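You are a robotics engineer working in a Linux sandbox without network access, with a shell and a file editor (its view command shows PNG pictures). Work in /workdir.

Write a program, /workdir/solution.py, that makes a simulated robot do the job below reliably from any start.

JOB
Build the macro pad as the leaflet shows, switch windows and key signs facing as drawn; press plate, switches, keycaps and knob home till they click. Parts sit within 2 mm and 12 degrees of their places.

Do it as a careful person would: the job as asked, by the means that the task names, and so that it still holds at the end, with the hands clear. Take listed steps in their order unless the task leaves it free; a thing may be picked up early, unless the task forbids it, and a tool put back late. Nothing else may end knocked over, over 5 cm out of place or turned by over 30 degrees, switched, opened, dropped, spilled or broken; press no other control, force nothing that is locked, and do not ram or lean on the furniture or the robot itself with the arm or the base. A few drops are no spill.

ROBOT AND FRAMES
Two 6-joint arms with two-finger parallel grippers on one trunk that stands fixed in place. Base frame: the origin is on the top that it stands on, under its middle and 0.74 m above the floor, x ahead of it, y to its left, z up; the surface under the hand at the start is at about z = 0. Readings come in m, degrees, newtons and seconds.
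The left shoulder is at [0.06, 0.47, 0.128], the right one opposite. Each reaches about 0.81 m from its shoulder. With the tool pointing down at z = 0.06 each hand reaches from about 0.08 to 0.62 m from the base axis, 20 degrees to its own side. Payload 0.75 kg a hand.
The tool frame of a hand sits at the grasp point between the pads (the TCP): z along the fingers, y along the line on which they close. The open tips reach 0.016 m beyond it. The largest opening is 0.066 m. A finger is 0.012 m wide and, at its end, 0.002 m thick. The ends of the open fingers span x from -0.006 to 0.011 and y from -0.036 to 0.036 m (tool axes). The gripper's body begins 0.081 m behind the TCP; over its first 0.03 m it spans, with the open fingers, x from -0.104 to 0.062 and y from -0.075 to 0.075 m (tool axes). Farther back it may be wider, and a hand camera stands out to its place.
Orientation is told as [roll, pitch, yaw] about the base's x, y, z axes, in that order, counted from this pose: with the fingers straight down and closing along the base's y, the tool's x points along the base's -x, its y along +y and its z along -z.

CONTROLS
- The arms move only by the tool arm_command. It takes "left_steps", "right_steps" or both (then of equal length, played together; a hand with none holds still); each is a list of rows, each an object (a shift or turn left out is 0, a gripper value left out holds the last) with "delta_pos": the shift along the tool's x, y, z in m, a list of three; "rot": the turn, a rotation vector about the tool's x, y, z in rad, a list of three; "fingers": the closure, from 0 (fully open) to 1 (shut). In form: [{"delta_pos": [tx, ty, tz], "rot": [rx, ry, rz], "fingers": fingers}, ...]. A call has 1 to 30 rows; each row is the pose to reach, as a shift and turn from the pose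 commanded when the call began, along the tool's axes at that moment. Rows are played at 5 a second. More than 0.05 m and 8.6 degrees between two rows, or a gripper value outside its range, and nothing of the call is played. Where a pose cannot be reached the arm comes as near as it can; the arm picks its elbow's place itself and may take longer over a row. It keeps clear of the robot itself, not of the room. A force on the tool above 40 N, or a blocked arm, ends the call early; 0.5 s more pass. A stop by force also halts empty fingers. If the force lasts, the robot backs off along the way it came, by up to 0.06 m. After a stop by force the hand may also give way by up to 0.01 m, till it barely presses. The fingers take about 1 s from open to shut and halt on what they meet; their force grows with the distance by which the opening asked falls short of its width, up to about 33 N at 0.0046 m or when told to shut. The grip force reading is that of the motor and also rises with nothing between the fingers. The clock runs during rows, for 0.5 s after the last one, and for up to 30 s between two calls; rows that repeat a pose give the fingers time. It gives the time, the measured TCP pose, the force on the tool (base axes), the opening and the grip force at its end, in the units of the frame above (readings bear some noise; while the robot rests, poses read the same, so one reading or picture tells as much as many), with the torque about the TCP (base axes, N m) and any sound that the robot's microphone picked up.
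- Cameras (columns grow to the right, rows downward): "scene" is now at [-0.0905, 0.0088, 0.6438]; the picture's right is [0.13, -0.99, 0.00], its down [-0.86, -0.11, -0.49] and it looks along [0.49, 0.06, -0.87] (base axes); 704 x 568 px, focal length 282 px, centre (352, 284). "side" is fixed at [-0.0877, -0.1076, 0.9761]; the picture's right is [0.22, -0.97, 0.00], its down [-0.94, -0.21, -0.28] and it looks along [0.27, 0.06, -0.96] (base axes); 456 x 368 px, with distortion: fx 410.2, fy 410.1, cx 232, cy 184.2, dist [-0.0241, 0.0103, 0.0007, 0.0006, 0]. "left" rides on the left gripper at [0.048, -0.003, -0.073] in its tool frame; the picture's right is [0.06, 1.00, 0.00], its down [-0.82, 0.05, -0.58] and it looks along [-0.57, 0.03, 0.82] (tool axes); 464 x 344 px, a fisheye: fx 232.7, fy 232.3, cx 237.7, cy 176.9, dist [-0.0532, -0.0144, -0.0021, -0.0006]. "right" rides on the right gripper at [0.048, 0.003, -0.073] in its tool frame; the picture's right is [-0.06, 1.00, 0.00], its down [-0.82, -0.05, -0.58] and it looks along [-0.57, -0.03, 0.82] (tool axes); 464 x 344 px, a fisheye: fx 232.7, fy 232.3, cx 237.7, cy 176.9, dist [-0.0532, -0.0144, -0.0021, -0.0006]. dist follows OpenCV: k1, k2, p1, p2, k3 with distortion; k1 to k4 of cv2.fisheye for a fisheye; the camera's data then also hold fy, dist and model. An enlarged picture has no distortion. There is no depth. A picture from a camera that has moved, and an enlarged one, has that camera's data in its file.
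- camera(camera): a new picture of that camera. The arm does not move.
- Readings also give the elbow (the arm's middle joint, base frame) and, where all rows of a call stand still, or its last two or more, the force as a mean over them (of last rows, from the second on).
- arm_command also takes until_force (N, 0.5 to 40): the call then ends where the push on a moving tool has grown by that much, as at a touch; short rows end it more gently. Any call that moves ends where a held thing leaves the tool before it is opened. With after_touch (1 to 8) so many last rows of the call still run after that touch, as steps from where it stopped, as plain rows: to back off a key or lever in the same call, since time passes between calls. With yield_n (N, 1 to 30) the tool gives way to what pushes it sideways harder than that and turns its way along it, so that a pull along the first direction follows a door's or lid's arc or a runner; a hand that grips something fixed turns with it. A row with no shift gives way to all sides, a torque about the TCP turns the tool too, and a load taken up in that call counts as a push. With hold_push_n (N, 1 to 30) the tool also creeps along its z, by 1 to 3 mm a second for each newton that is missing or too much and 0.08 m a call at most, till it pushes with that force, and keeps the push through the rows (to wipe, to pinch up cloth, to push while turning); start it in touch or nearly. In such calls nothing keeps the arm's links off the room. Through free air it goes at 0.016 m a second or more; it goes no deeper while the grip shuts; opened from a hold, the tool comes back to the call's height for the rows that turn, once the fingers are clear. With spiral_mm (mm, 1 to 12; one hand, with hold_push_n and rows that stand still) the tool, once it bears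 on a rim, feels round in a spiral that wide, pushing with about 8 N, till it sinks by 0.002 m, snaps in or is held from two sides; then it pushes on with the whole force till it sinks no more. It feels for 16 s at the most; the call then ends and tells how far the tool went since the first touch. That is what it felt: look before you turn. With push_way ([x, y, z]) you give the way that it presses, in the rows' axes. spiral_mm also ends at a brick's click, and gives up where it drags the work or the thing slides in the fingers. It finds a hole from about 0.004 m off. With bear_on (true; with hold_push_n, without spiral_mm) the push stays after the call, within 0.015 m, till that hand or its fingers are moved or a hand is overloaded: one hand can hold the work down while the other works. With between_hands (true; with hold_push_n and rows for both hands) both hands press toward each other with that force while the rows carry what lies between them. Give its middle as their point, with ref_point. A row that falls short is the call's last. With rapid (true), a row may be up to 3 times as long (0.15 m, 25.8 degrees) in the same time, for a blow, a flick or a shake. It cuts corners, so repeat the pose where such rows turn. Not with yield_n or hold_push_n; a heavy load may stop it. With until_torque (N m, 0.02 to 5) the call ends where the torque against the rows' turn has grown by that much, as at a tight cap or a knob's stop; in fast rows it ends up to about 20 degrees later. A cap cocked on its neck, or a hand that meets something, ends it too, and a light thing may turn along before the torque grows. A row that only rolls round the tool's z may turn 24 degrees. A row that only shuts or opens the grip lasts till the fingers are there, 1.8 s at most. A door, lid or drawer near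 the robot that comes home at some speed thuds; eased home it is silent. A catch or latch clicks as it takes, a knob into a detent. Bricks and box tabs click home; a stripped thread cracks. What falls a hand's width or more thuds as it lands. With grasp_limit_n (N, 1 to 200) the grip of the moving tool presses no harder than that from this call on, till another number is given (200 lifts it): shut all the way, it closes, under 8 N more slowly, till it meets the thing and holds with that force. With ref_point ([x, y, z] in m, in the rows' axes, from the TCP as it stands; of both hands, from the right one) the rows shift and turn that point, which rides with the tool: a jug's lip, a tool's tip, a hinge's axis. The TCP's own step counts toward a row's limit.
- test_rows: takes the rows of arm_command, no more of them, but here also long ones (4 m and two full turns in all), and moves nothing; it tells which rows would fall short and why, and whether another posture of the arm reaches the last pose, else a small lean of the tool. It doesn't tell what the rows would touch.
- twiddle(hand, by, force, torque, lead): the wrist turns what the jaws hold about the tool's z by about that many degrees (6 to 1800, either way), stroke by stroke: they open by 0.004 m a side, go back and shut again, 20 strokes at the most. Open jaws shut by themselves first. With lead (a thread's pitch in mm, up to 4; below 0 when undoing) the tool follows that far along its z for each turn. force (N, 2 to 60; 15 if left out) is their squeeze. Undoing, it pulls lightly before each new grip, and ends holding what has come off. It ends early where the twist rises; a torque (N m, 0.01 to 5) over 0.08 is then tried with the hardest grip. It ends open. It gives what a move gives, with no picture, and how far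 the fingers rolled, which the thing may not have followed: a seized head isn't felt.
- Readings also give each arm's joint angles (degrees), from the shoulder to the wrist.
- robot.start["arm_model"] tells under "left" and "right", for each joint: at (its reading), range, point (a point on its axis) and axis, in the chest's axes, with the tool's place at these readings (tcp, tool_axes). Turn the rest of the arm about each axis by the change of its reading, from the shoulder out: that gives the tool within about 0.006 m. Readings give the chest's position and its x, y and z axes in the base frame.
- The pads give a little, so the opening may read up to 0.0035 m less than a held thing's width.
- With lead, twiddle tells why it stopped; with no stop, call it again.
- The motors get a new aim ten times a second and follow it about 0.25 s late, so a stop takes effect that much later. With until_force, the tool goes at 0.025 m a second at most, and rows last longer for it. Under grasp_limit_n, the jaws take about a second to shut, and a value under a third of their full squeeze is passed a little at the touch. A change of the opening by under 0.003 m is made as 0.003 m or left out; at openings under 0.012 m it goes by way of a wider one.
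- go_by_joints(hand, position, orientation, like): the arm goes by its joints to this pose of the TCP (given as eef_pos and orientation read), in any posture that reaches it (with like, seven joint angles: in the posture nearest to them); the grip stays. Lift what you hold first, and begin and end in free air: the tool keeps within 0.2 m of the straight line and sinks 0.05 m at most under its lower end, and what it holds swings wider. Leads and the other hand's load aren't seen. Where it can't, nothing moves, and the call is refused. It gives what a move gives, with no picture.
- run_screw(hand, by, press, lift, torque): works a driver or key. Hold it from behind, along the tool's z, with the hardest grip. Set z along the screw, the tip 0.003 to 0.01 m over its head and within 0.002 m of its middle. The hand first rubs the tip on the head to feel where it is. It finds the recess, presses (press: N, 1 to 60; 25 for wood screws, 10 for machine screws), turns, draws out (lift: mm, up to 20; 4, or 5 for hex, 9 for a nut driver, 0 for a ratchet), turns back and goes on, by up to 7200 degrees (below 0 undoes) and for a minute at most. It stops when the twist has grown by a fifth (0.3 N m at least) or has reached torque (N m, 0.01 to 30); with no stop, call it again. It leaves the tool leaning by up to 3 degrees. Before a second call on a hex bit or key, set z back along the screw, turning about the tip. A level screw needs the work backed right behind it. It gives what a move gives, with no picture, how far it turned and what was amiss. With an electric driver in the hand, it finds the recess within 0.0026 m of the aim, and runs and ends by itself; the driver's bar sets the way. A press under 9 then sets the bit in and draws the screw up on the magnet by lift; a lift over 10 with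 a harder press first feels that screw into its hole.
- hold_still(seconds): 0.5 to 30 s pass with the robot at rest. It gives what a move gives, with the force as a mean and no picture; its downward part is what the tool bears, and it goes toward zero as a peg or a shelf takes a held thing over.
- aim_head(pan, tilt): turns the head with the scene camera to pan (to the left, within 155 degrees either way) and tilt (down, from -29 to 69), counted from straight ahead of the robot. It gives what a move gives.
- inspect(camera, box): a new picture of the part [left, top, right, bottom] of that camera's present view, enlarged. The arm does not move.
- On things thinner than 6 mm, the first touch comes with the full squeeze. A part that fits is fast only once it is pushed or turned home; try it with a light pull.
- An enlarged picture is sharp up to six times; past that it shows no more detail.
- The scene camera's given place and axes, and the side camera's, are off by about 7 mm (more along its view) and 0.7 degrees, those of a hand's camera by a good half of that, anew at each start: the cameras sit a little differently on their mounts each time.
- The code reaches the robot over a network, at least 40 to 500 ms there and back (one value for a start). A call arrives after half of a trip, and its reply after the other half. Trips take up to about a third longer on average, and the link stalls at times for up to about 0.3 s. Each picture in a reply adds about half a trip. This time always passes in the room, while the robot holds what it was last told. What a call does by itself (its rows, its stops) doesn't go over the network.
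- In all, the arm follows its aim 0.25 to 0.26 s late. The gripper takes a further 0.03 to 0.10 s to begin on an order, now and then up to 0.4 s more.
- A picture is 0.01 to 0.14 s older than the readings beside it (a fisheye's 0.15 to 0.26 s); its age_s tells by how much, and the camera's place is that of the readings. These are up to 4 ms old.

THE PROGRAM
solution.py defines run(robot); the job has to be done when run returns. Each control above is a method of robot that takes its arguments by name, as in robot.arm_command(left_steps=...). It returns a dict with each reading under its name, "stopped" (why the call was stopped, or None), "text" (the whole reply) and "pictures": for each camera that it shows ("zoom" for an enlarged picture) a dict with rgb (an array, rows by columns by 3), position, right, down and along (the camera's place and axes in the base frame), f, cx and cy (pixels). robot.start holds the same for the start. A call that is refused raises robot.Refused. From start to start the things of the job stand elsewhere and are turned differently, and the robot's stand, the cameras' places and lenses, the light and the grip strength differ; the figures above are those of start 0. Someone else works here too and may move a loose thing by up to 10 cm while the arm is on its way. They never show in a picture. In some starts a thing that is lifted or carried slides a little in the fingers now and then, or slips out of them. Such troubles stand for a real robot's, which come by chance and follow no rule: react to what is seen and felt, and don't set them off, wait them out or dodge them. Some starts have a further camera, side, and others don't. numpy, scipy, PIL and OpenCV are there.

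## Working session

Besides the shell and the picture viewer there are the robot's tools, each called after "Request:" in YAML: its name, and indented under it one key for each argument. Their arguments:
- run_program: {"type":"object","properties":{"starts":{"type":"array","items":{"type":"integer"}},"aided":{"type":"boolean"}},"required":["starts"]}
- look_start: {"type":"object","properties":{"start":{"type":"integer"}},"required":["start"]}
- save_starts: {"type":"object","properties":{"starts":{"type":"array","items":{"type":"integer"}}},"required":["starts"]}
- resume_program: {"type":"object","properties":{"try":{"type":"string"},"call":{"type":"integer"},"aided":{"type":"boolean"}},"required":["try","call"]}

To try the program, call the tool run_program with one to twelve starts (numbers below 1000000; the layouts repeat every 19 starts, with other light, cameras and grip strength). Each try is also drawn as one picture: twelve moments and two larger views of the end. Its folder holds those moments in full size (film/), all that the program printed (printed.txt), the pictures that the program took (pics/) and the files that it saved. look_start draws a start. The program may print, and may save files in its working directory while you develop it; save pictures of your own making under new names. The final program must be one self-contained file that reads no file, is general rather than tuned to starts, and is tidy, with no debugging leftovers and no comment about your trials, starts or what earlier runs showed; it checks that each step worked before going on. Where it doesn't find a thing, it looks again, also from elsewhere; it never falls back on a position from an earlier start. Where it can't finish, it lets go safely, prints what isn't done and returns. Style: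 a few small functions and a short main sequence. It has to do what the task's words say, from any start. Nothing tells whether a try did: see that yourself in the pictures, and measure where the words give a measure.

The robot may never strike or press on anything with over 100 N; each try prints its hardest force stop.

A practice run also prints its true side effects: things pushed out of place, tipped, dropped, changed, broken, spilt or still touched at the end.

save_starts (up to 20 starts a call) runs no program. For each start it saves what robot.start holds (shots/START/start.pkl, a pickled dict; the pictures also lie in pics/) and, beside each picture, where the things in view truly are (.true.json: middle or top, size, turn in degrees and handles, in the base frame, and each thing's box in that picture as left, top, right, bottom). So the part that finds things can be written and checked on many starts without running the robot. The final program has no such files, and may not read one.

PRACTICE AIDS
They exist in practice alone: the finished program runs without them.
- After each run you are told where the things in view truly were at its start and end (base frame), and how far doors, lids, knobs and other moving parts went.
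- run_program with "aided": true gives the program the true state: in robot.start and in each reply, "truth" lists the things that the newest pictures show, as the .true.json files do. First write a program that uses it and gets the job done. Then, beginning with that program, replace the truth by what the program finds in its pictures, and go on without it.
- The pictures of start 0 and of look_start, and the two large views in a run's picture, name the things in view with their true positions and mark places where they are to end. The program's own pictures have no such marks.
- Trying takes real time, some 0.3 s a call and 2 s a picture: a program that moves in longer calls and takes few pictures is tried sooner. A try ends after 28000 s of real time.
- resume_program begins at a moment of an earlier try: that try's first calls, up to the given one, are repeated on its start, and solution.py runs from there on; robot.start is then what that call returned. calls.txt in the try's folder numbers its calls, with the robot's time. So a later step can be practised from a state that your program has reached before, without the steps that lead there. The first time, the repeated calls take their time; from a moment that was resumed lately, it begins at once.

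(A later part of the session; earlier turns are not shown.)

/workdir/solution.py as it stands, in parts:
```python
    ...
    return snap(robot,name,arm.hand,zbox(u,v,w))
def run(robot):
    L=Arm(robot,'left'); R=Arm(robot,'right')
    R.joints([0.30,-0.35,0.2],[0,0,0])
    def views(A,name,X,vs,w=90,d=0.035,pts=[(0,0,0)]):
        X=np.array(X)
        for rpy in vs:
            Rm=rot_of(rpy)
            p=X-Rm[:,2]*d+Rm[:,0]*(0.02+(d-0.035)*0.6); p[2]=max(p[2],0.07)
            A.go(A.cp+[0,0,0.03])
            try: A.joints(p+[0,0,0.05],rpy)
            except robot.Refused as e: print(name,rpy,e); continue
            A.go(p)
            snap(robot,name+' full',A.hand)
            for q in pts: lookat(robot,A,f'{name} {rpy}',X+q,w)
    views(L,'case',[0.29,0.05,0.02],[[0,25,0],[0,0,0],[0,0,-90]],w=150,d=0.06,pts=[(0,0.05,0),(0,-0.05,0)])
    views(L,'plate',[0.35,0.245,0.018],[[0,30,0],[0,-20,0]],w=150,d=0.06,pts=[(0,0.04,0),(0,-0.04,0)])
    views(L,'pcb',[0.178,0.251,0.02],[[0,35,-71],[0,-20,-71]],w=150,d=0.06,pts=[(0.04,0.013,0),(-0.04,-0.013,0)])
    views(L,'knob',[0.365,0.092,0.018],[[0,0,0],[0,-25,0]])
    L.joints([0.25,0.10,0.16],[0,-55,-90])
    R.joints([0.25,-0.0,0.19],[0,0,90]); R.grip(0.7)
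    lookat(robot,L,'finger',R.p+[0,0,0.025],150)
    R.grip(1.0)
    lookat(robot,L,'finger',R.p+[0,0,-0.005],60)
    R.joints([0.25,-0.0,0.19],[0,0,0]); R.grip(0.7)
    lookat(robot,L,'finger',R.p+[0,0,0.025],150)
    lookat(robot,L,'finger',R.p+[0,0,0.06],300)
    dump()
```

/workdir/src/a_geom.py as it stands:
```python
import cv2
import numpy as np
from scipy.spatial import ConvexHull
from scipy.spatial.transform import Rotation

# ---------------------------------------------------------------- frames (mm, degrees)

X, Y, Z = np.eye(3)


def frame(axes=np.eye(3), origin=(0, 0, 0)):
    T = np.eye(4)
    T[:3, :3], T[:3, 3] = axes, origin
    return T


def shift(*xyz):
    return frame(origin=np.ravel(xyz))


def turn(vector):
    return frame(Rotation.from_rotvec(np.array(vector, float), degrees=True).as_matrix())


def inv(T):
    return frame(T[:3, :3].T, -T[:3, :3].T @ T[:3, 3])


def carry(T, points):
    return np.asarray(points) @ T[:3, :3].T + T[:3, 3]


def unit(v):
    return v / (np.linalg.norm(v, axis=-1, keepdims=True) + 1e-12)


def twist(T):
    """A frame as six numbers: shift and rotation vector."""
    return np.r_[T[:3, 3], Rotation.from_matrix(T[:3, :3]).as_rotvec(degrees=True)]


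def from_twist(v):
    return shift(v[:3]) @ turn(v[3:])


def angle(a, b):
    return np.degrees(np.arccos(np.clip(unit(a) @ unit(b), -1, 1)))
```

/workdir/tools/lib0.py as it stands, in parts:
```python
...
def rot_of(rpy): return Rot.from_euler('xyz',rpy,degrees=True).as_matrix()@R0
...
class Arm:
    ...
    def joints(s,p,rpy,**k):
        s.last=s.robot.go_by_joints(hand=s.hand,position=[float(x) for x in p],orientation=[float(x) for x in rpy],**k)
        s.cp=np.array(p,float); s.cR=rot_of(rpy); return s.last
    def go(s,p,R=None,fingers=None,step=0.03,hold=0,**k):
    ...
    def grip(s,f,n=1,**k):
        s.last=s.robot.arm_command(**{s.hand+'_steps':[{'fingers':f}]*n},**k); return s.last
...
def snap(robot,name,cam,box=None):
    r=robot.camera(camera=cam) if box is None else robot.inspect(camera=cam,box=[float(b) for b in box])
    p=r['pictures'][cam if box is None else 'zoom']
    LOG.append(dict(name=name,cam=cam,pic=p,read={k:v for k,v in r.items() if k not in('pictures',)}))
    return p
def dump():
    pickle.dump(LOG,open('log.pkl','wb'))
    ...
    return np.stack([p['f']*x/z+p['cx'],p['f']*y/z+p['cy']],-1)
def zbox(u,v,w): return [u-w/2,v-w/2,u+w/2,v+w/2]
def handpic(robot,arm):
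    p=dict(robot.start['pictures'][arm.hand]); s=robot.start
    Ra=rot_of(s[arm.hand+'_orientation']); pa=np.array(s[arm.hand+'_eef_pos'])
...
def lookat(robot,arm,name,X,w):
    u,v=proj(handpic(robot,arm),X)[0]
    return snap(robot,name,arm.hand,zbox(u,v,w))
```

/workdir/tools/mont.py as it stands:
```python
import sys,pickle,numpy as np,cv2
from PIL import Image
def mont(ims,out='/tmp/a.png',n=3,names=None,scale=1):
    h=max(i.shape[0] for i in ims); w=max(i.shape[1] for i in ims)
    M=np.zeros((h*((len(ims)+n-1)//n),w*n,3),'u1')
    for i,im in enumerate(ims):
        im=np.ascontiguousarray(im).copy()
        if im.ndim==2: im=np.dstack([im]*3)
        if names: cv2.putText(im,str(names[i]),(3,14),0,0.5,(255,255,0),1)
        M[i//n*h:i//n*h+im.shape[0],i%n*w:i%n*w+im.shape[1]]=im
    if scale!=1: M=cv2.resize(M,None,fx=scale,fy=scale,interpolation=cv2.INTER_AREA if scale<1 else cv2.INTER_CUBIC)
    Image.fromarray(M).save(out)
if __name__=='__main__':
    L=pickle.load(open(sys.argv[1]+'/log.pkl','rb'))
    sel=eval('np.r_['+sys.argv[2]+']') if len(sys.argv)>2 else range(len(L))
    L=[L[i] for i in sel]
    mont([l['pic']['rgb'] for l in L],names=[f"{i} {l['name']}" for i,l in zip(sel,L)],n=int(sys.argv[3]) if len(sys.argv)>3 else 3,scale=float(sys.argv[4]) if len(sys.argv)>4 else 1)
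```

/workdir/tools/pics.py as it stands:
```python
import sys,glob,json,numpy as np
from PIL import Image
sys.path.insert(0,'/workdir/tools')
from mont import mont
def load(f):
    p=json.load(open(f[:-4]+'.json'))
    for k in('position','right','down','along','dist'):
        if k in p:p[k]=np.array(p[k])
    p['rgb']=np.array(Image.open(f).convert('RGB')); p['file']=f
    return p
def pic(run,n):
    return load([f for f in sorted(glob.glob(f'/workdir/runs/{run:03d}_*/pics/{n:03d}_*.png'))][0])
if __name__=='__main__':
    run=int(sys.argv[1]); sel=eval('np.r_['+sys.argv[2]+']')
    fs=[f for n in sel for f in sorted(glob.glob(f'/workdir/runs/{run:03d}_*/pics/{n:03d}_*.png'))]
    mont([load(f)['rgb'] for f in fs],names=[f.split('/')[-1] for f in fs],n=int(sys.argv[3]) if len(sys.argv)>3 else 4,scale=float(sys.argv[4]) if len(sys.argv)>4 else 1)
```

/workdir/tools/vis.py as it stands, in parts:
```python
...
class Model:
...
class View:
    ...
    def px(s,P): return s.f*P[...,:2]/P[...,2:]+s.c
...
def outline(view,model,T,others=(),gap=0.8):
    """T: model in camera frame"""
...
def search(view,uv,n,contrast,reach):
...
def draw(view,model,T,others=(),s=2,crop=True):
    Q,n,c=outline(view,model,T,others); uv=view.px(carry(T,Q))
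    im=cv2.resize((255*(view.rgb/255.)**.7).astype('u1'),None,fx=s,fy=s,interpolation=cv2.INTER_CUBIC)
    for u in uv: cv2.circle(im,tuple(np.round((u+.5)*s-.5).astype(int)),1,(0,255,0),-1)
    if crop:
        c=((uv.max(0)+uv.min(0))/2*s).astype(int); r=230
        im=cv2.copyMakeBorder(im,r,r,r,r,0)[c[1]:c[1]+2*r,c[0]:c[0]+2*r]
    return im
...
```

View /tmp/a.png

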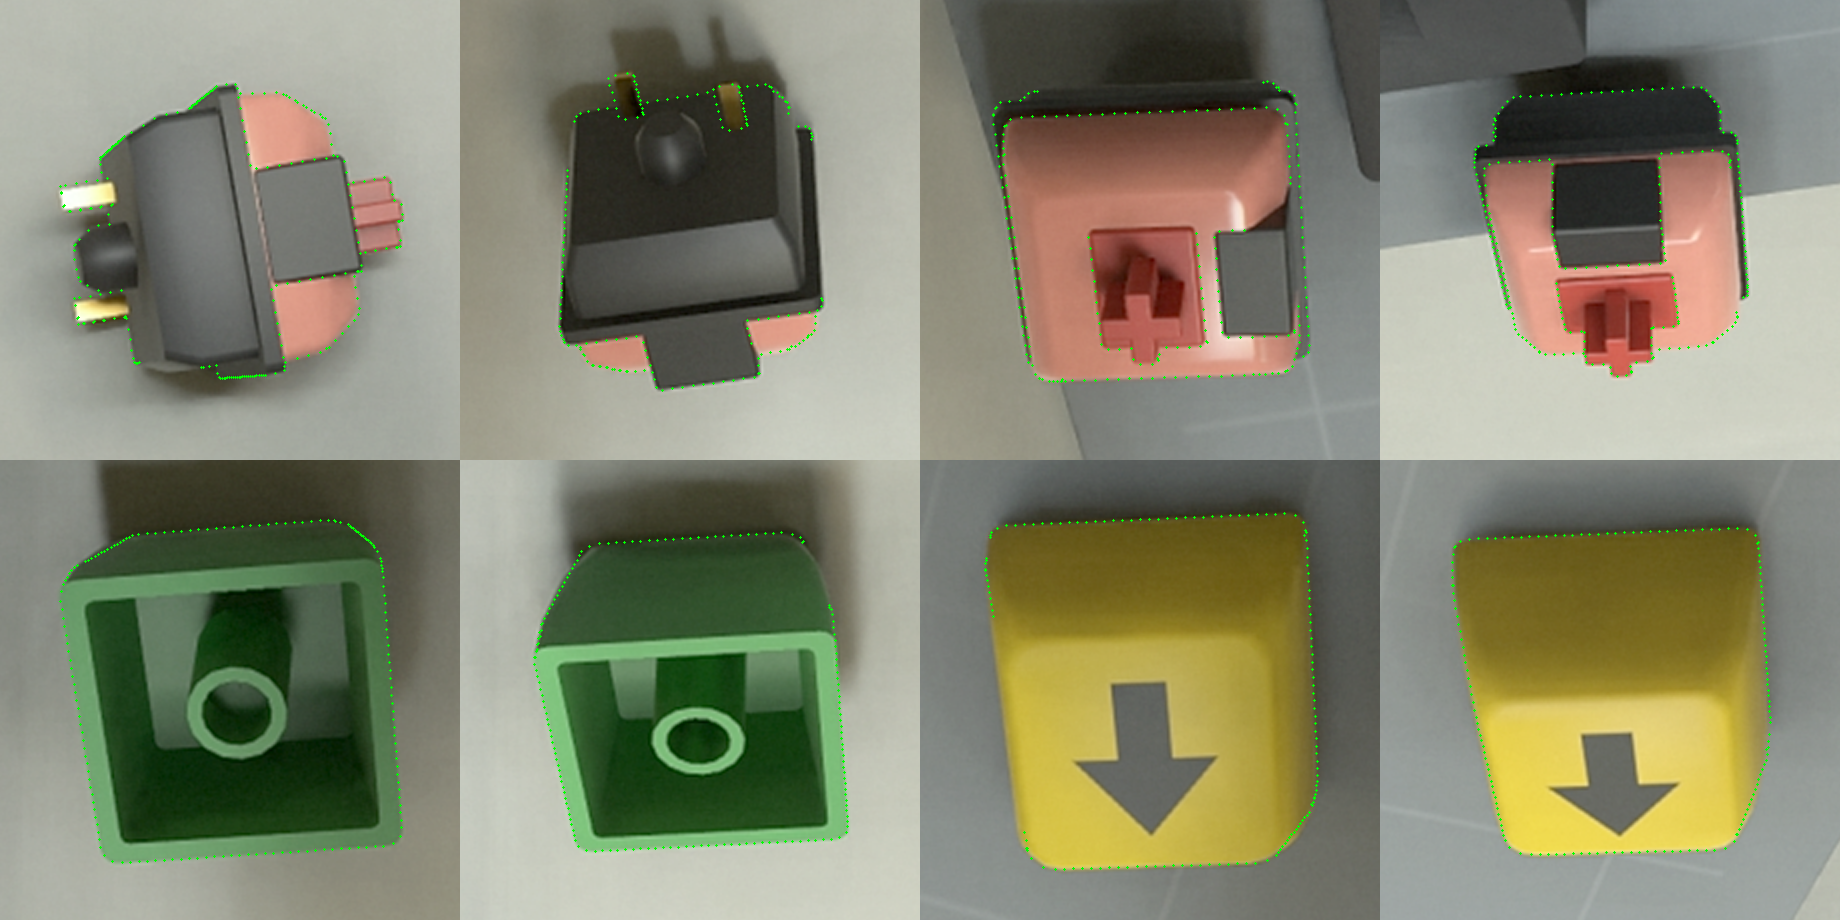

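```bash
cd /workdir; python3 - <<'E'
s=open('tools/lib0.py').read()
s=s.replace("def zbox(u,v,w): return [u-w/2,v-w/2,u+w/2,v+w/2]","""def zbox(u,v,w):
    u=np.clip(u,w/2,464-w/2); v=np.clip(v,w/2,344-w/2)
    return [u-w/2,v-w/2,u+w/2,v+w/2]""")
s+='''
def run(robot):
    try: main(robot)
    finally: dump()
'''
open('tools/lib0.py','w').write(s)
E
cat > /tmp/e.py <<'E'
def main(robot):
    L=Arm(robot,'left'); R=Arm(robot,'right')
    P=np.array([t for t in robot.start['truth'] if 'plate' in t['name']][0]['centre'])
    R.joints([0.30,-0.42,0.10],[0,0,0]); L.joints([0.30,0.45,0.10],[0,0,0])
    for A in (L,R):
        for f,w in ((0,200),(.4,140),(.7,100),(.85,100)):
            A.grip(f); snap(robot,f'finger {f}',A.hand,zbox(238,150,w))
        A.grip(0)
    for yaw in (-90,-45,0,45,90,140):
        for roll,pitch in ((0,0),(0,-25),(25,10),(-25,10)):
            Rm=Rot.from_euler('z',yaw,degrees=True).as_matrix()@rot_of([roll,pitch,0])
            p=P-Rm[:,2]*0.045+Rm[:,0]*0.04; p[2]=max(p[2],0.07)
            try: L.go(p,Rm)
            except robot.Refused as e: print(e); continue
            lookat(robot,L,f'pose {yaw} {roll} {pitch}',P,220)
    Rm=rot_of([0,0,-90]); p=P-Rm[:,2]*0.045+Rm[:,0]*0.03
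    L.go(p+[0,0,0.03],Rm); L.go(p,Rm)
    for ax in np.eye(3):
        for d in (0,1,2,3,4,3,2,1,0,-1,-2):
            L.go(p+ax*d*0.001)
            lookat(robot,L,f'step {ax*d}',P,220)
E
cat tools/lib0.py /tmp/e.py > solution.py
```

```text
(no output)
```

Request:
run_program:
  starts: [1,3,12]
  aided: true

```text
start 1: the program ran to its end; ended at 114 s after 136 calls; force stops 0; side effects: mp plate is still touched; picture: runs/008_start1/film.png
truly, at the start (base frame, m): green circuit board middle [0.178, 0.251, 0.02], turned -161.0 degrees; brass switch plate middle [0.35, 0.245, 0.018], turned -90.0 degrees; red pad switch middle [0.361, 0.052, 0.019], turned -53.0 degrees; red pad switch middle [0.434, 0.133, 0.009], turned -47.0 degrees; red pad switch middle [0.41, -0.068, 0.019], turned -98.0 degrees; red pad switch middle [0.405, -0.308, 0.008], turned 7.0 degrees; blue pad switch middle [0.41, -0.105, 0.019], turned 162.0 degrees; blue pad switch middle [0.334, -0.063, 0.019], turned 62.0 degrees; blue pad switch middle [0.378, -0.043, 0.019], turned 152.0 degrees; blue pad switch middle [0.321, -0.172, 0.017], turned -10.0 degrees; white pad keycap middle [0.222, 0.097, 0.016], turned -90.0 degrees; green pad keycap middle [0.17, -0.143, 0.006], turned -78.0 degrees; teal pad keycap middle [0.162, -0.286, 0.006], turned -145.0 degrees; purple pad keycap middle [0.122, -0.094, 0.006], turned -178.0 degrees; red pad keycap middle [0.301, -0.298, 0.006], turned -131.0 degrees; yellow pad keycap middle [0.21, -0.19, 0.016], turned -159.0 degrees
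truly, at the end (base frame, m): green circuit board middle [0.178, 0.251, 0.02], turned -161.0 degrees; brass switch plate middle [0.349, 0.245, 0.018], turned -91.0 degrees; red pad switch middle [0.361, 0.052, 0.019], turned -53.0 degrees; red pad switch middle [0.434, 0.133, 0.009], turned -47.0 degrees; red pad switch middle [0.41, -0.068, 0.019], turned -98.0 degrees; red pad switch middle [0.405, -0.308, 0.008], turned 7.0 degrees; blue pad switch middle [0.41, -0.105, 0.019], turned 162.0 degrees; blue pad switch middle [0.334, -0.063, 0.019], turned 62.0 degrees; blue pad switch middle [0.378, -0.043, 0.019], turned 152.0 degrees; blue pad switch middle [0.321, -0.172, 0.017], turned -10.0 degrees; white pad keycap middle [0.222, 0.097, 0.016], turned -90.0 degrees; green pad keycap middle [0.17, -0.143, 0.006], turned -78.0 degrees; teal pad keycap middle [0.162, -0.286, 0.006], turned -145.0 degrees; purple pad keycap middle [0.122, -0.094, 0.006], turned -178.0 degrees; red pad keycap middle [0.301, -0.298, 0.006], turned -131.0 degrees; yellow pad keycap middle [0.21, -0.19, 0.016], turned -159.0 degrees

start 3: the program ran to its end; ended at 120 s after 136 calls; force stops 0; side effects: mp plate is still touched; picture: runs/008_start3/film.png
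truly, at the start (base frame, m): green circuit board middle [0.145, 0.184, 0.021], turned -174.0 degrees; brass switch plate middle [0.3, 0.195, 0.018], turned -90.0 degrees; red pad switch middle [0.383, 0.008, 0.009], turned 61.0 degrees; red pad switch middle [0.364, -0.111, 0.019], turned -164.0 degrees; red pad switch middle [0.417, -0.157, 0.008], turned 151.0 degrees; red pad switch middle [0.38, -0.292, 0.009], turned 179.0 degrees; blue pad switch middle [0.316, -0.13, 0.019], turned -90.0 degrees; blue pad switch middle [0.331, 0.036, 0.019], turned 50.0 degrees; blue pad switch middle [0.316, -0.039, 0.019], turned 141.0 degrees; blue pad switch middle [0.268, -0.235, 0.019], turned 2.0 degrees; white pad keycap middle [0.145, -0.162, 0.016], turned -19.0 degrees; green pad keycap middle [0.225, -0.185, 0.016], turned -153.0 degrees; teal pad keycap middle [0.107, -0.267, 0.006], turned -90.0 degrees; purple pad keycap middle [0.109, -0.115, 0.006], turned -135.0 degrees; red pad keycap middle [0.224, -0.258, 0.016], turned 144.0 degrees; yellow pad keycap middle [-0.005, -0.074, 0.006], turned 40.0 degrees
truly, at the end (base frame, m): green circuit board middle [0.145, 0.184, 0.021], turned -174.0 degrees; brass switch plate middle [0.306, 0.189, 0.018], turned -90.0 degrees; red pad switch middle [0.383, 0.008, 0.009], turned 61.0 degrees; red pad switch middle [0.364, -0.111, 0.019], turned -164.0 degrees; red pad switch middle [0.417, -0.157, 0.008], turned 151.0 degrees; red pad switch middle [0.38, -0.292, 0.009], turned 179.0 degrees; blue pad switch middle [0.316, -0.13, 0.019], turned -90.0 degrees; blue pad switch middle [0.331, 0.036, 0.019], turned 50.0 degrees; blue pad switch middle [0.316, -0.039, 0.019], turned 141.0 degrees; blue pad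 switch middle [0.268, -0.235, 0.019], turned 2.0 degrees; white pad keycap middle [0.145, -0.162, 0.016], turned -19.0 degrees; green pad keycap middle [0.225, -0.185, 0.016], turned -153.0 degrees; teal pad keycap middle [0.107, -0.267, 0.006], turned -90.0 degrees; purple pad keycap middle [0.109, -0.115, 0.006], turned -135.0 degrees; red pad keycap middle [0.224, -0.258, 0.016], turned 144.0 degrees; yellow pad keycap middle [-0.005, -0.074, 0.006], turned 40.0 degrees

start 12: the program ran to its end; ended at 93 s after 136 calls; force stops 0; side effects: mp plate is still touched; picture: runs/008_start12/film.png
truly, at the start (base frame, m): green circuit board middle [0.202, 0.242, 0.021], turned 116.0 degrees; brass switch plate middle [0.35, 0.195, 0.018], turned -90.0 degrees; red pad switch middle [0.438, 0.092, 0.007], turned 3.0 degrees; red pad switch middle [0.417, -0.055, 0.019], turned -17.0 degrees; red pad switch middle [0.349, 0.037, 0.019], turned -155.0 degrees; red pad switch middle [0.455, -0.287, 0.007], turned -178.0 degrees; blue pad switch middle [0.357, -0.064, 0.019], turned 139.0 degrees; blue pad switch middle [0.344, -0.03, 0.019], turned -114.0 degrees; blue pad switch middle [0.435, 0.034, 0.009], turned -173.0 degrees; blue pad switch middle [0.361, -0.285, 0.019], turned -33.0 degrees; white pad keycap middle [0.228, -0.124, 0.016], turned 88.0 degrees; green pad keycap middle [0.214, -0.029, 0.016], turned -61.0 degrees; teal pad keycap middle [0.142, -0.325, 0.006], turned -120.0 degrees; purple pad keycap middle [0.203, 0.131, 0.016], turned -44.0 degrees; red pad keycap middle [0.183, -0.277, 0.012], turned -42.0 degrees; yellow pad keycap middle [0.192, -0.196, 0.016], turned 122.0 degrees
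truly, at the end (base frame, m): green circuit board middle [0.202, 0.242, 0.021], turned 116.0 degrees; brass switch plate middle [0.35, 0.195, 0.018], turned -90.0 degrees; red pad switch middle [0.438, 0.092, 0.007], turned 3.0 degrees; red pad switch middle [0.417, -0.055, 0.019], turned -17.0 degrees; red pad switch middle [0.349, 0.037, 0.019], turned -155.0 degrees; red pad switch middle [0.455, -0.287, 0.007], turned -178.0 degrees; blue pad switch middle [0.357, -0.064, 0.019], turned 139.0 degrees; blue pad switch middle [0.344, -0.03, 0.019], turned -114.0 degrees; blue pad switch middle [0.435, 0.034, 0.009], turned -173.0 degrees; blue pad switch middle [0.361, -0.285, 0.019], turned -33.0 degrees; white pad keycap middle [0.228, -0.124, 0.016], turned 88.0 degrees; green pad keycap middle [0.214, -0.029, 0.016], turned -61.0 degrees; teal pad keycap middle [0.142, -0.325, 0.006], turned -120.0 degrees; purple pad keycap middle [0.203, 0.131, 0.016], turned -44.0 degrees; red pad keycap middle [0.183, -0.277, 0.012], turned -42.0 degrees; yellow pad keycap middle [0.192, -0.196, 0.016], turned 122.0 degrees
```

```bash
cd /workdir; ls runs; python3 tools/mont.py runs/008_start1 0:10,12,28 4
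```

```text
002_start1
003_start1
004_start1
005_start1
006_start1
007_start1
008_start1
008_start12
008_start3
```

View /tmp/a.png

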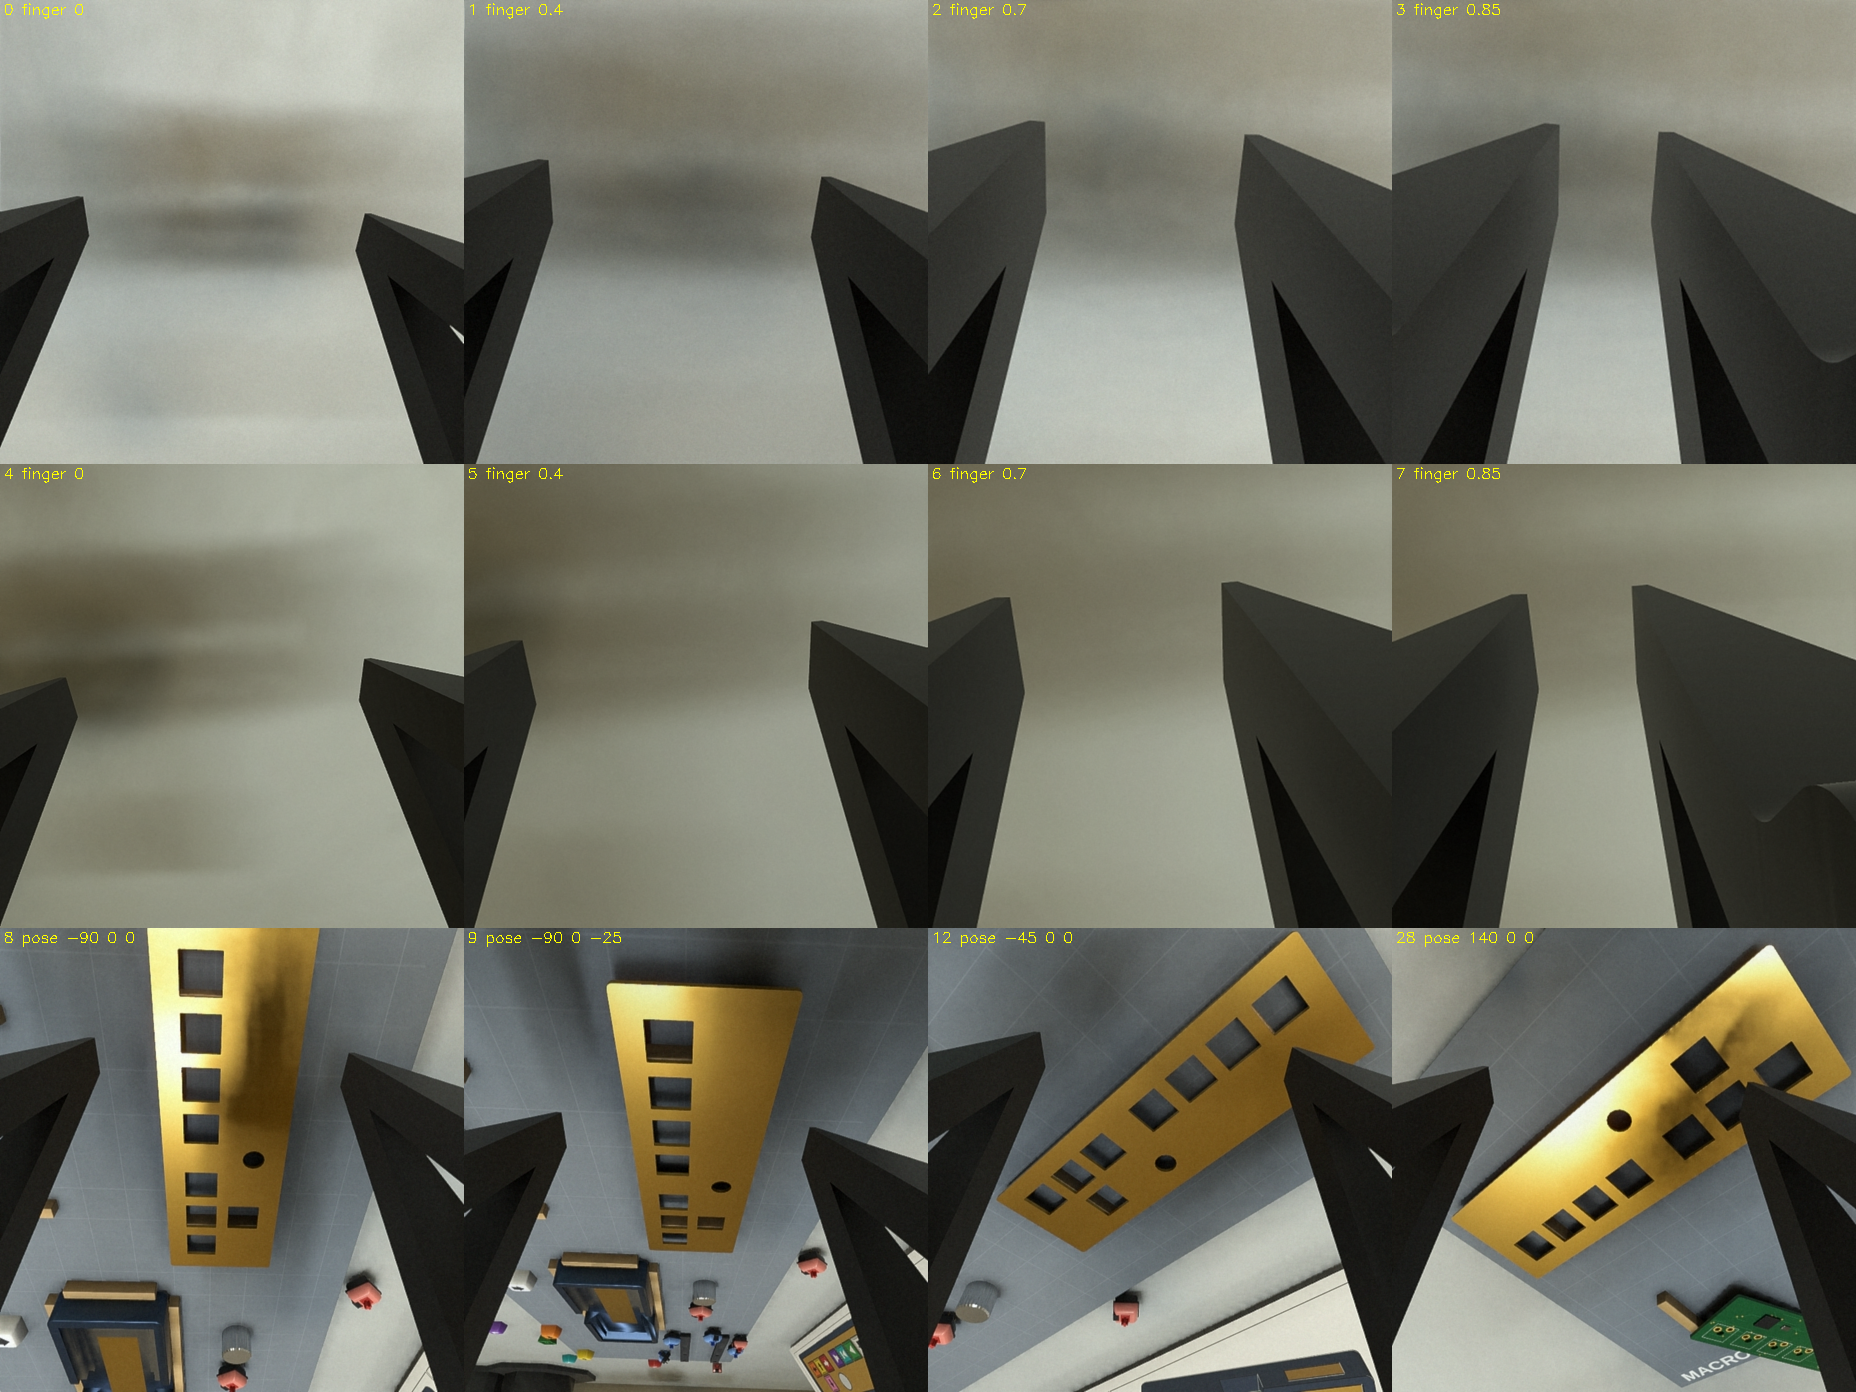

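```bash
cd /workdir; cat >> tools/vis.py <<'E'
R0=np.diag([-1.,1,-1])
def readT(r,hand): return frame(Rotation.from_euler('xyz',r[hand+'_orientation'],degrees=True).as_matrix()@R0,1000*np.array(r[hand+'_eef_pos']))
E
cat > /tmp/t.py <<'E'
exec(open('tools/vis.py').read())
import pickle
from scipy.optimize import least_squares
def corners(rgb):
    g=cv2.GaussianBlur(rgb.mean(2).astype('f4'),(0,0),.7); 
    m=(g<(np.percentile(g[-60:,:25],90)+np.percentile(g[100:200,200:260],5))/2+8).astype('u1')
    return g,m
par=dict(xa=6,xb=6,th=1.5,sa=12,sb=12,toe=2.5,out=15)
def fingers(w,p):
    S=[]
    for s in(-1,1):
        pts=[(x,s*(w/2+y),16) for x in(p['xa'],-p['xb']) for y in(0,p['th'])]+[(x,s*(w/2+y),-24) for x in(p['xa']+p['sa'],-p['xb']-p['sb']) for y in(p['toe'],p['out'])]
        S.append(('dark',pts))
    return Model(S,step=.7)
data=[]
for s in(1,3,12):
    L=pickle.load(open(f'runs/008_start{s}/log.pkl','rb'))
    for i in range(8):
        l=L[i]; v=View(l['pic']); w=1000*l['read'][l['cam']+'_gripper_width']; T=inv(v.T)@readT(l['read'],l['cam'])
        data.append([v,w,T.copy(),T.copy(),s,l['cam']])
    print([ (l['read']['left_eef_pos'],l['read']['left_orientation']) for l in L[-35:-31]])
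def resid(x,assoc):
    p=dict(zip(par,list(x[:7]))); p['xb']=p['xa']; out=[]
    for k,(d,A) in enumerate(zip(data,assoc)):
        m=x[7+6*(k//4):13+6*(k//4)]; T=d[3]@from_twist(m)
        W,n,goal,w=A; Q=W@verts(d[1],p)
        out.append(w*((d[0].px(carry(T,Q))*n).sum(1)-goal))
    out.append((x[7:].reshape(-1,6)/[3,3,3,.25,.25,.25]).ravel()*3)
    return np.concatenate(out)
def verts(w,p):
    return np.array([q for s in(-1,1) for q in [(x,s*(w/2+y),16) for x in(p['xa'],-p['xb']) for y in(0,p['th'])]+[(x,s*(w/2+y),-24) for x in(p['xa']+p['sa'],-p['xb']-p['sb']) for y in(p['toe'],p['out'])]])
x=np.r_[list(par.values()),np.zeros(36)]
for R in (5,4,3,2,1,1,.5,.5):
    p=dict(zip(par,x[:7])); p['xb']=p['xa']; assoc=[]
    for k,d in enumerate(data):
        M=fingers(d[1],p); T=d[3]@from_twist(x[7+6*(k//4):13+6*(k//4)]); d[2]=T
        Q,n,c=outline(d[0],M,T); kk=Q[:,2]>-15; Q,n,c=Q[kk],n[kk],c[kk]; uv=d[0].px(carry(T,Q)); off,w=search(d[0],uv,n,c,int(R*d[0].f/100)+2)
        V=verts(d[1],p); W=np.zeros((len(Q),16)); best=np.full(len(Q),9.)
        for a in range(16):
            for b in range(a):
                e=V[b]-V[a]; t=(Q-V[a])@e/(e@e); dd=np.linalg.norm(V[a]+t[:,None]*e-Q,axis=1); kk=dd<best; best[kk]=dd[kk]; W[kk]=0; W[kk,a]=1-t[kk]; W[kk,b]=t[kk]
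        assoc.append((W,n,(uv*n).sum(1)+off,w))
    r=least_squares(resid,x,args=(assoc,),loss='cauchy',f_scale=R*2); x=r.x
    print(R,np.median(np.abs(r.fun)).round(2),dict(zip(par,x[:7].round(2))))
print(x[7:].reshape(-1,6).round(2)); print([round(d[1],1) for d in data[:8]])
p=dict(zip(par,x[:7])); p['xb']=p['xa']
mont([draw(d[0],fingers(d[1],p),d[2],s=1,crop=False) for d in data[8:16:2]],n=4)
E
export OMP_NUM_THREADS=1; time python3 /tmp/t.py
```

```text
Traceback (most recent call last):
  File "/tmp/t.py", line 19, in <module>
    l=L[i]; v=View(l['pic']); w=1000*l['read'][l['cam']+'_gripper_width']; T=inv(v.T)@readT(l['read'],l['cam'])
                                     ~~~~~~~~~^^^^^^^^^^^^^^^^^^^^^^^^^^^
KeyError: 'left_gripper_width'

real	0m0.914s
user	0m0.501s
sys	0m0.180s
```

View /tmp/a.png

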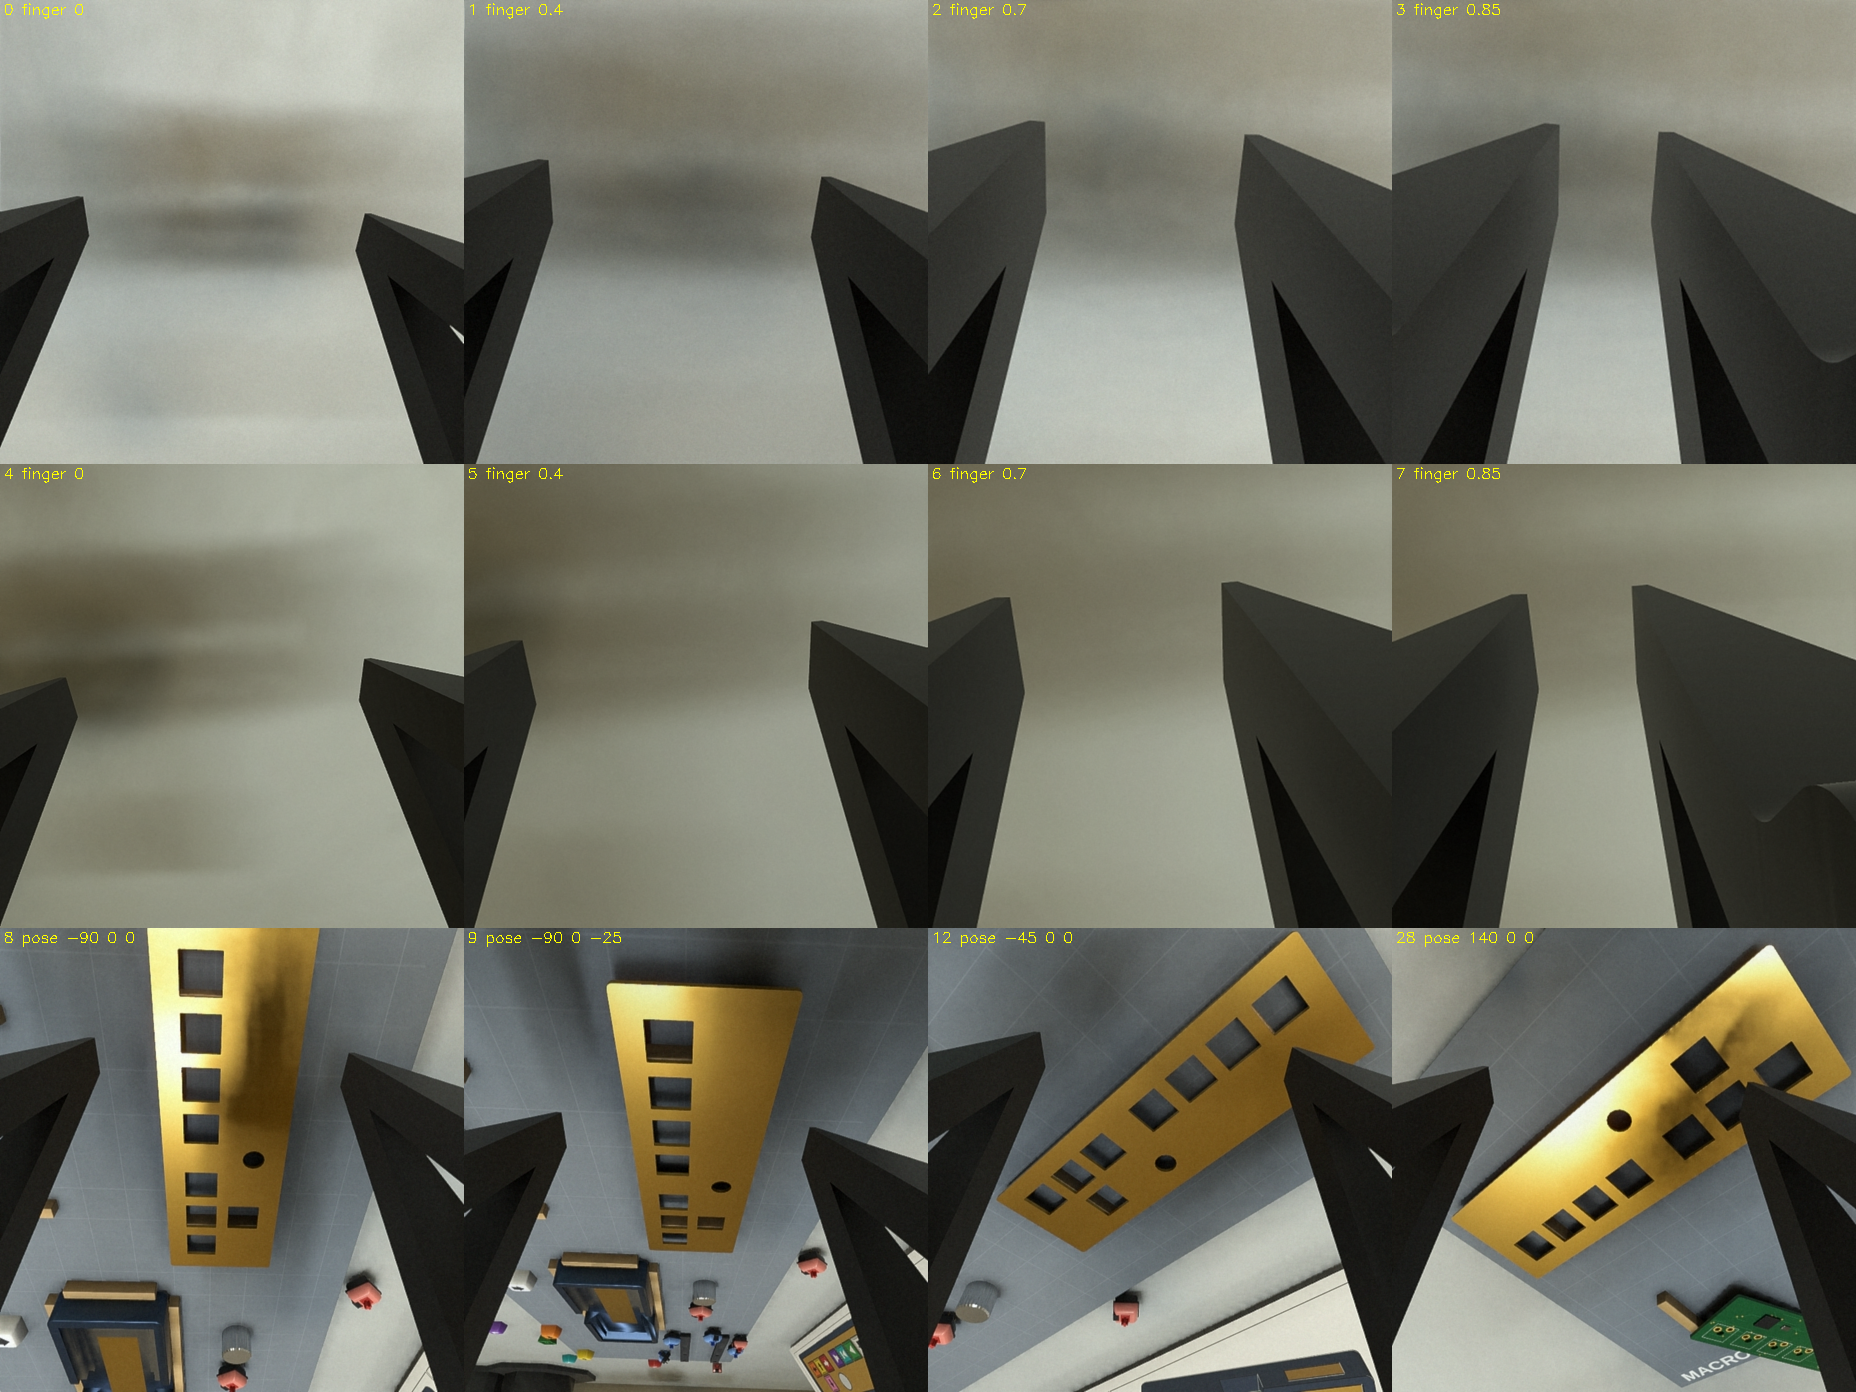

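```bash
cd /workdir; cat > /tmp/t0.py <<'E'
exec(open('tools/vis.py').read())
import pickle
np.set_printoptions(precision=4,suppress=True)
def camT(p): return frame(np.c_[p['right'],p['down'],p['along']],1000*np.array(p['position']))
for a,b in ((6,7),(6,8),(26,27),(26,28),(54,55)):
    A,B=pic(7,a),pic(7,b); M=inv(camT(A))@camT(B); print(twist(M),M[:3,0],M[:3,1],B['f'],B['cx'],B['cy'],B['rgb'].shape)
L=pickle.load(open('runs/008_start1/log.pkl','rb')); print(L[0]['read'].keys(),L[0]['read']['text'],[l['pic']['f'] for l in L[:4]])
for s in range(6):
    st=pickle.load(open(f'shots/{s}/start.pkl','rb'))
    for h in('left','right'):
        p=st['pictures'][h]; print(s,h,twist(inv(readT(st,h))@camT(p)).round(2),p['f'],p['fy'],p['cx'],p['cy'],p['dist'],p['rgb'].shape)
E
python3 /tmp/t0.py
```

```text
[ 0.096  -0.0121  0.1031  0.0115  0.0144  0.0017] [ 0.9999 -0.0001 -0.0003] [-0.0001  1.0001  0.0002] 567.9 14.9 258.6 (464, 464, 3)
[ 0.0923 -0.0293  0.2015  0.0168  0.0231  0.0023] [ 0.9999 -0.     -0.0004] [-0.0001  1.0001  0.0003] 542.9 464.8 283.2 (464, 464, 3)
[-0.0037 -0.0083  0.0996  0.0084  0.0088  0.0006] [ 0.9999 -0.     -0.0001] [-0.      1.      0.0001] 595.7 61.7 257.2 (464, 464, 3)
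[ 0.0974 -0.1116  0.1951  0.0198  0.0204  0.0013] [ 0.9999  0.     -0.0003] [-0.      1.      0.0003] 575.7 433.7 276.0 (464, 464, 3)
[-0.0007 -0.0568  0.0823 -0.0001  0.0047  0.0061] [ 0.9999  0.0001 -0.    ] [-0.0001  1.     -0.    ] 1142.6 266.0 344.5 (464, 464, 3)
dict_keys(['stopped', 'text', '1.85 times; it has an f, cx and cy of its own', 'truth']) 1.85 times; it has an f, cx and cy of its own [429.8, 688.9, 1013.4, 1013.4]
0 left [ 47.77  -3.34 -73.3  -28.12 -26.37  83.58] 232.7 232.3 237.7 176.9 [-0.0532 -0.0144 -0.0021 -0.0006] (344, 464, 3)
0 right [ 48.48   2.78 -72.53 -26.89 -28.45  90.17] 232.7 232.3 237.7 176.9 [-0.0532 -0.0144 -0.0021 -0.0006] (344, 464, 3)
1 left [ 48.03  -3.07 -73.03 -28.06 -26.35  83.56] 232.7 232.3 237.7 176.9 [-0.0532 -0.0144 -0.0021 -0.0006] (344, 464, 3)
1 right [ 48.64   3.59 -72.54 -26.92 -28.51  90.16] 232.7 232.3 237.7 176.9 [-0.0532 -0.0144 -0.0021 -0.0006] (344, 464, 3)
2 left [ 47.55  -2.88 -72.94 -28.09 -26.48  83.64] 232.7 232.3 237.7 176.9 [-0.0532 -0.0144 -0.0021 -0.0006] (344, 464, 3)
2 right [ 46.94   1.94 -71.33 -26.84 -28.59  90.24] 232.7 232.3 237.7 176.9 [-0.0532 -0.0144 -0.0021 -0.0006] (344, 464, 3)
3 left [ 47.83  -3.14 -73.14 -28.09 -26.28  83.66] 232.7 232.3 237.7 176.9 [-0.0532 -0.0144 -0.0021 -0.0006] (344, 464, 3)
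3 right [ 48.32   3.29 -72.72 -26.96 -28.38  90.24] 232.7 232.3 237.7 176.9 [-0.0532 -0.0144 -0.0021 -0.0006] (344, 464, 3)
4 left [ 47.56  -2.53 -73.13 -28.06 -26.38  83.56] 232.7 232.3 237.7 176.9 [-0.0532 -0.0144 -0.0021 -0.0006] (344, 464, 3)
4 right [ 47.25   2.03 -72.54 -26.81 -28.45  90.23] 232.7 232.3 237.7 176.9 [-0.0532 -0.0144 -0.0021 -0.0006] (344, 464, 3)
5 left [ 48.25  -3.3  -72.94 -28.16 -26.43  83.57] 232.7 232.3 237.7 176.9 [-0.0532 -0.0144 -0.0021 -0.0006] (344, 464, 3)
5 right [ 47.98   3.96 -72.42 -26.88 -28.54  90.11] 232.7 232.3 237.7 176.9 [-0.0532 -0.0144 -0.0021 -0.0006] (344, 464, 3)
```

```bash
cd /workdir; cat > tools/lib1.py <<'E'
import pickle, time
R0=np.diag([-1.,1,-1])
DOWN=frame(R0)
def readT(r,hand): return frame(Rotation.from_euler('xyz',r[hand+'_orientation'],degrees=True).as_matrix()@R0,1000*np.array(r[hand+'_eef_pos']))
def camT(p): return frame(Rotation.from_matrix(np.c_[p['right'],p['down'],p['along']]).as_matrix(),1000*np.array(p['position']))
LOG=[]
class Arm:
    def __init__(s,robot,hand):
        s.robot,s.hand,s.last=robot,hand,robot.start
        m=robot.start['arm_model'][hand]; k=[0,1,3,4,5,6]; chest=1000*np.array(robot.start['chest position'])
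        s.at=np.array(m['at'])[k]; s.range=np.array(m['range'])[k]; s.axis=unit(np.array(m['axis'])[k]); s.point=1000*np.array(m['point'])[k]+chest
        s.T0=frame(Rotation.from_matrix(np.array(m['tool_axes']).T).as_matrix(),1000*np.array(m['tcp'])+chest)
        s.lens=robot.start['pictures'][hand]; s.mount=inv(s.T)@camT(s.lens)
    T=property(lambda s:readT(s.last,s.hand))
    q=property(lambda s:np.array(s.last[s.hand+'_joint angles'])[[0,1,3,4,5,6]])
    F=property(lambda s:np.array(s.last[s.hand+'_ft_force']))
    w=property(lambda s:1000*s.last[s.hand+'_gripper_width'])
    def fk(s,q):
        T=np.eye(4); A=[];P=[]
        for R,a,p in zip(Rotation.from_rotvec(s.axis*(q-s.at)[:,None],degrees=True).as_matrix(),s.axis,s.point):
            A.append(T[:3,:3]@a); P.append(carry(T,p)); T=T@frame(R,p-R@p)
        T=T@s.T0; A=np.array(A)
        return T,np.vstack([np.cross(A,T[:3,3]-P).T*np.pi/180,A.T])
    def ik(s,G):
        q=s.at.copy()
        for _ in range(40):
            T,J=s.fk(q); e=np.r_[G[:3,3]-T[:3,3],twist(G@inv(T))[3:]]
            if np.abs(e).max()<.05:
                q=(q+180)%360-180
                return q if ((q>s.range[:,0]+3)&(q<s.range[:,1]-3)).all() else None
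            d=np.linalg.solve(J.T@J+.002*np.eye(6),J.T@e); q=q+d*min(1,30/np.abs(d).max())
    def rows(s,rows,**k):
        s.last=s.robot.arm_command(**{s.hand+'_steps':rows},**k); return s.last
    def step(s,D,fingers=None,pace=30,hold=0,**k):
        v=twist(D); n=int(max(1,np.ceil(np.linalg.norm(v[:3])/pace),np.ceil(np.linalg.norm(v[3:])/8)))
        rows=[{'delta_pos':(v[:3]*min(1,(i+1)/n)/1000).tolist(),'rot':np.radians(v[3:]*min(1,(i+1)/n)).tolist()} for i in range(n+hold)]
        if fingers is not None:
            for r in rows:r['fingers']=fingers
        return s.rows(rows,**k)
    def go(s,G,**k): return s.step(inv(s.T)@G,**k)
    def slide(s,d,**k): return s.step(shift(s.T[:3,:3].T@np.array(d,float)),**k)
    def travel(s,G):
        qa,qb=s.q,s.ik(G); pa=s.T[:3,3]
        if qb is None: return None
        n=int(np.ceil(np.abs(qb-qa).max()/100))
        for i in range(1,n+1):
            t=i/n; s.go(frame(s.fk(qa+t*(qb-qa))[0][:3,:3],pa+t*(G[:3,3]-pa)))
        return s.last
    def grip(s,w,n=1,**k): return s.rows([{'fingers':float(np.clip(1-w/66,0,1))}]*n,**k)
    def px(s,P):
        x,y,z=carry(inv(s.mount),P); p=s.lens; r=np.hypot(x,y); t=np.arctan2(r,z); k=p['dist']; td=t*(1+k[0]*t**2+k[1]*t**4+k[2]*t**6+k[3]*t**8)
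        return p['f']*td*x/r+p['cx'],p['fy']*td*y/r+p['cy']
    def snap(s,name,P,w):
        u,v=s.px(P); u=np.clip(u,w/2,464-w/2); v=np.clip(v,w/2,344-w/2)
        r=s.robot.inspect(camera=s.hand,box=[float(x) for x in(u-w/2,v-w/2,u+w/2,v+w/2)]); p=r['pictures']['zoom']
        LOG.append(dict(name=name,cam=s.hand,pic=p,read={k:v for k,v in s.last.items() if k!='pictures'},truth=r.get('truth'),mount=s.mount))
        return p
    def lookat(s,name,P,w): return s.snap(name,carry(inv(s.T),P),w)
def tool(p,yaw=0,pitch=0,roll=0): return shift(p)@turn(Z*yaw)@turn(Y*pitch)@turn(X*roll)@DOWN
def run(robot):
    try: main(robot)
    finally: pickle.dump(LOG,open('log.pkl','wb'))
E
cat > /tmp/e.py <<'E'
def main(robot):
    L=Arm(robot,'left'); R=Arm(robot,'right')
    P=1000*np.array([t for t in robot.start['truth'] if 'plate' in t['name']][0]['centre'])
    R.travel(tool([300,-420,110])); L.travel(tool([300,450,110]))
    for A in (L,R):
        for f,w in ((66,200),(40,140),(20,100),(10,100)):
            A.grip(f); A.snap(f'finger {f}',[0,0,10],w)
        A.grip(66)
    L.travel(tool(P+[0,0,90]))
    for yaw in (-90,-45,0,45,90,140):
        for roll,pitch in ((0,0),(0,-25),(25,10),(-25,10)):
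            G=tool(P,yaw,pitch,roll)@shift(40,0,-45); G[2,3]=max(G[2,3],70)
            if L.travel(G) is None: print('no ik',yaw,roll,pitch); continue
            L.lookat(f'pose {yaw} {roll} {pitch}',P,220)
    G=tool(P,-90)@shift(30,0,-45)
    L.travel(shift(0,0,30)@G); L.go(G)
    for ax in np.eye(3):
        for d in (0,1,1,1,1,1,-1,-1,-1,-1,-1,-1,-1):
            L.slide(ax*d)
            L.lookat(f'step {ax*d}',P,220)
E
cat src/a_geom.py tools/lib1.py /tmp/e.py > solution.py
```

```text
(no output)
```

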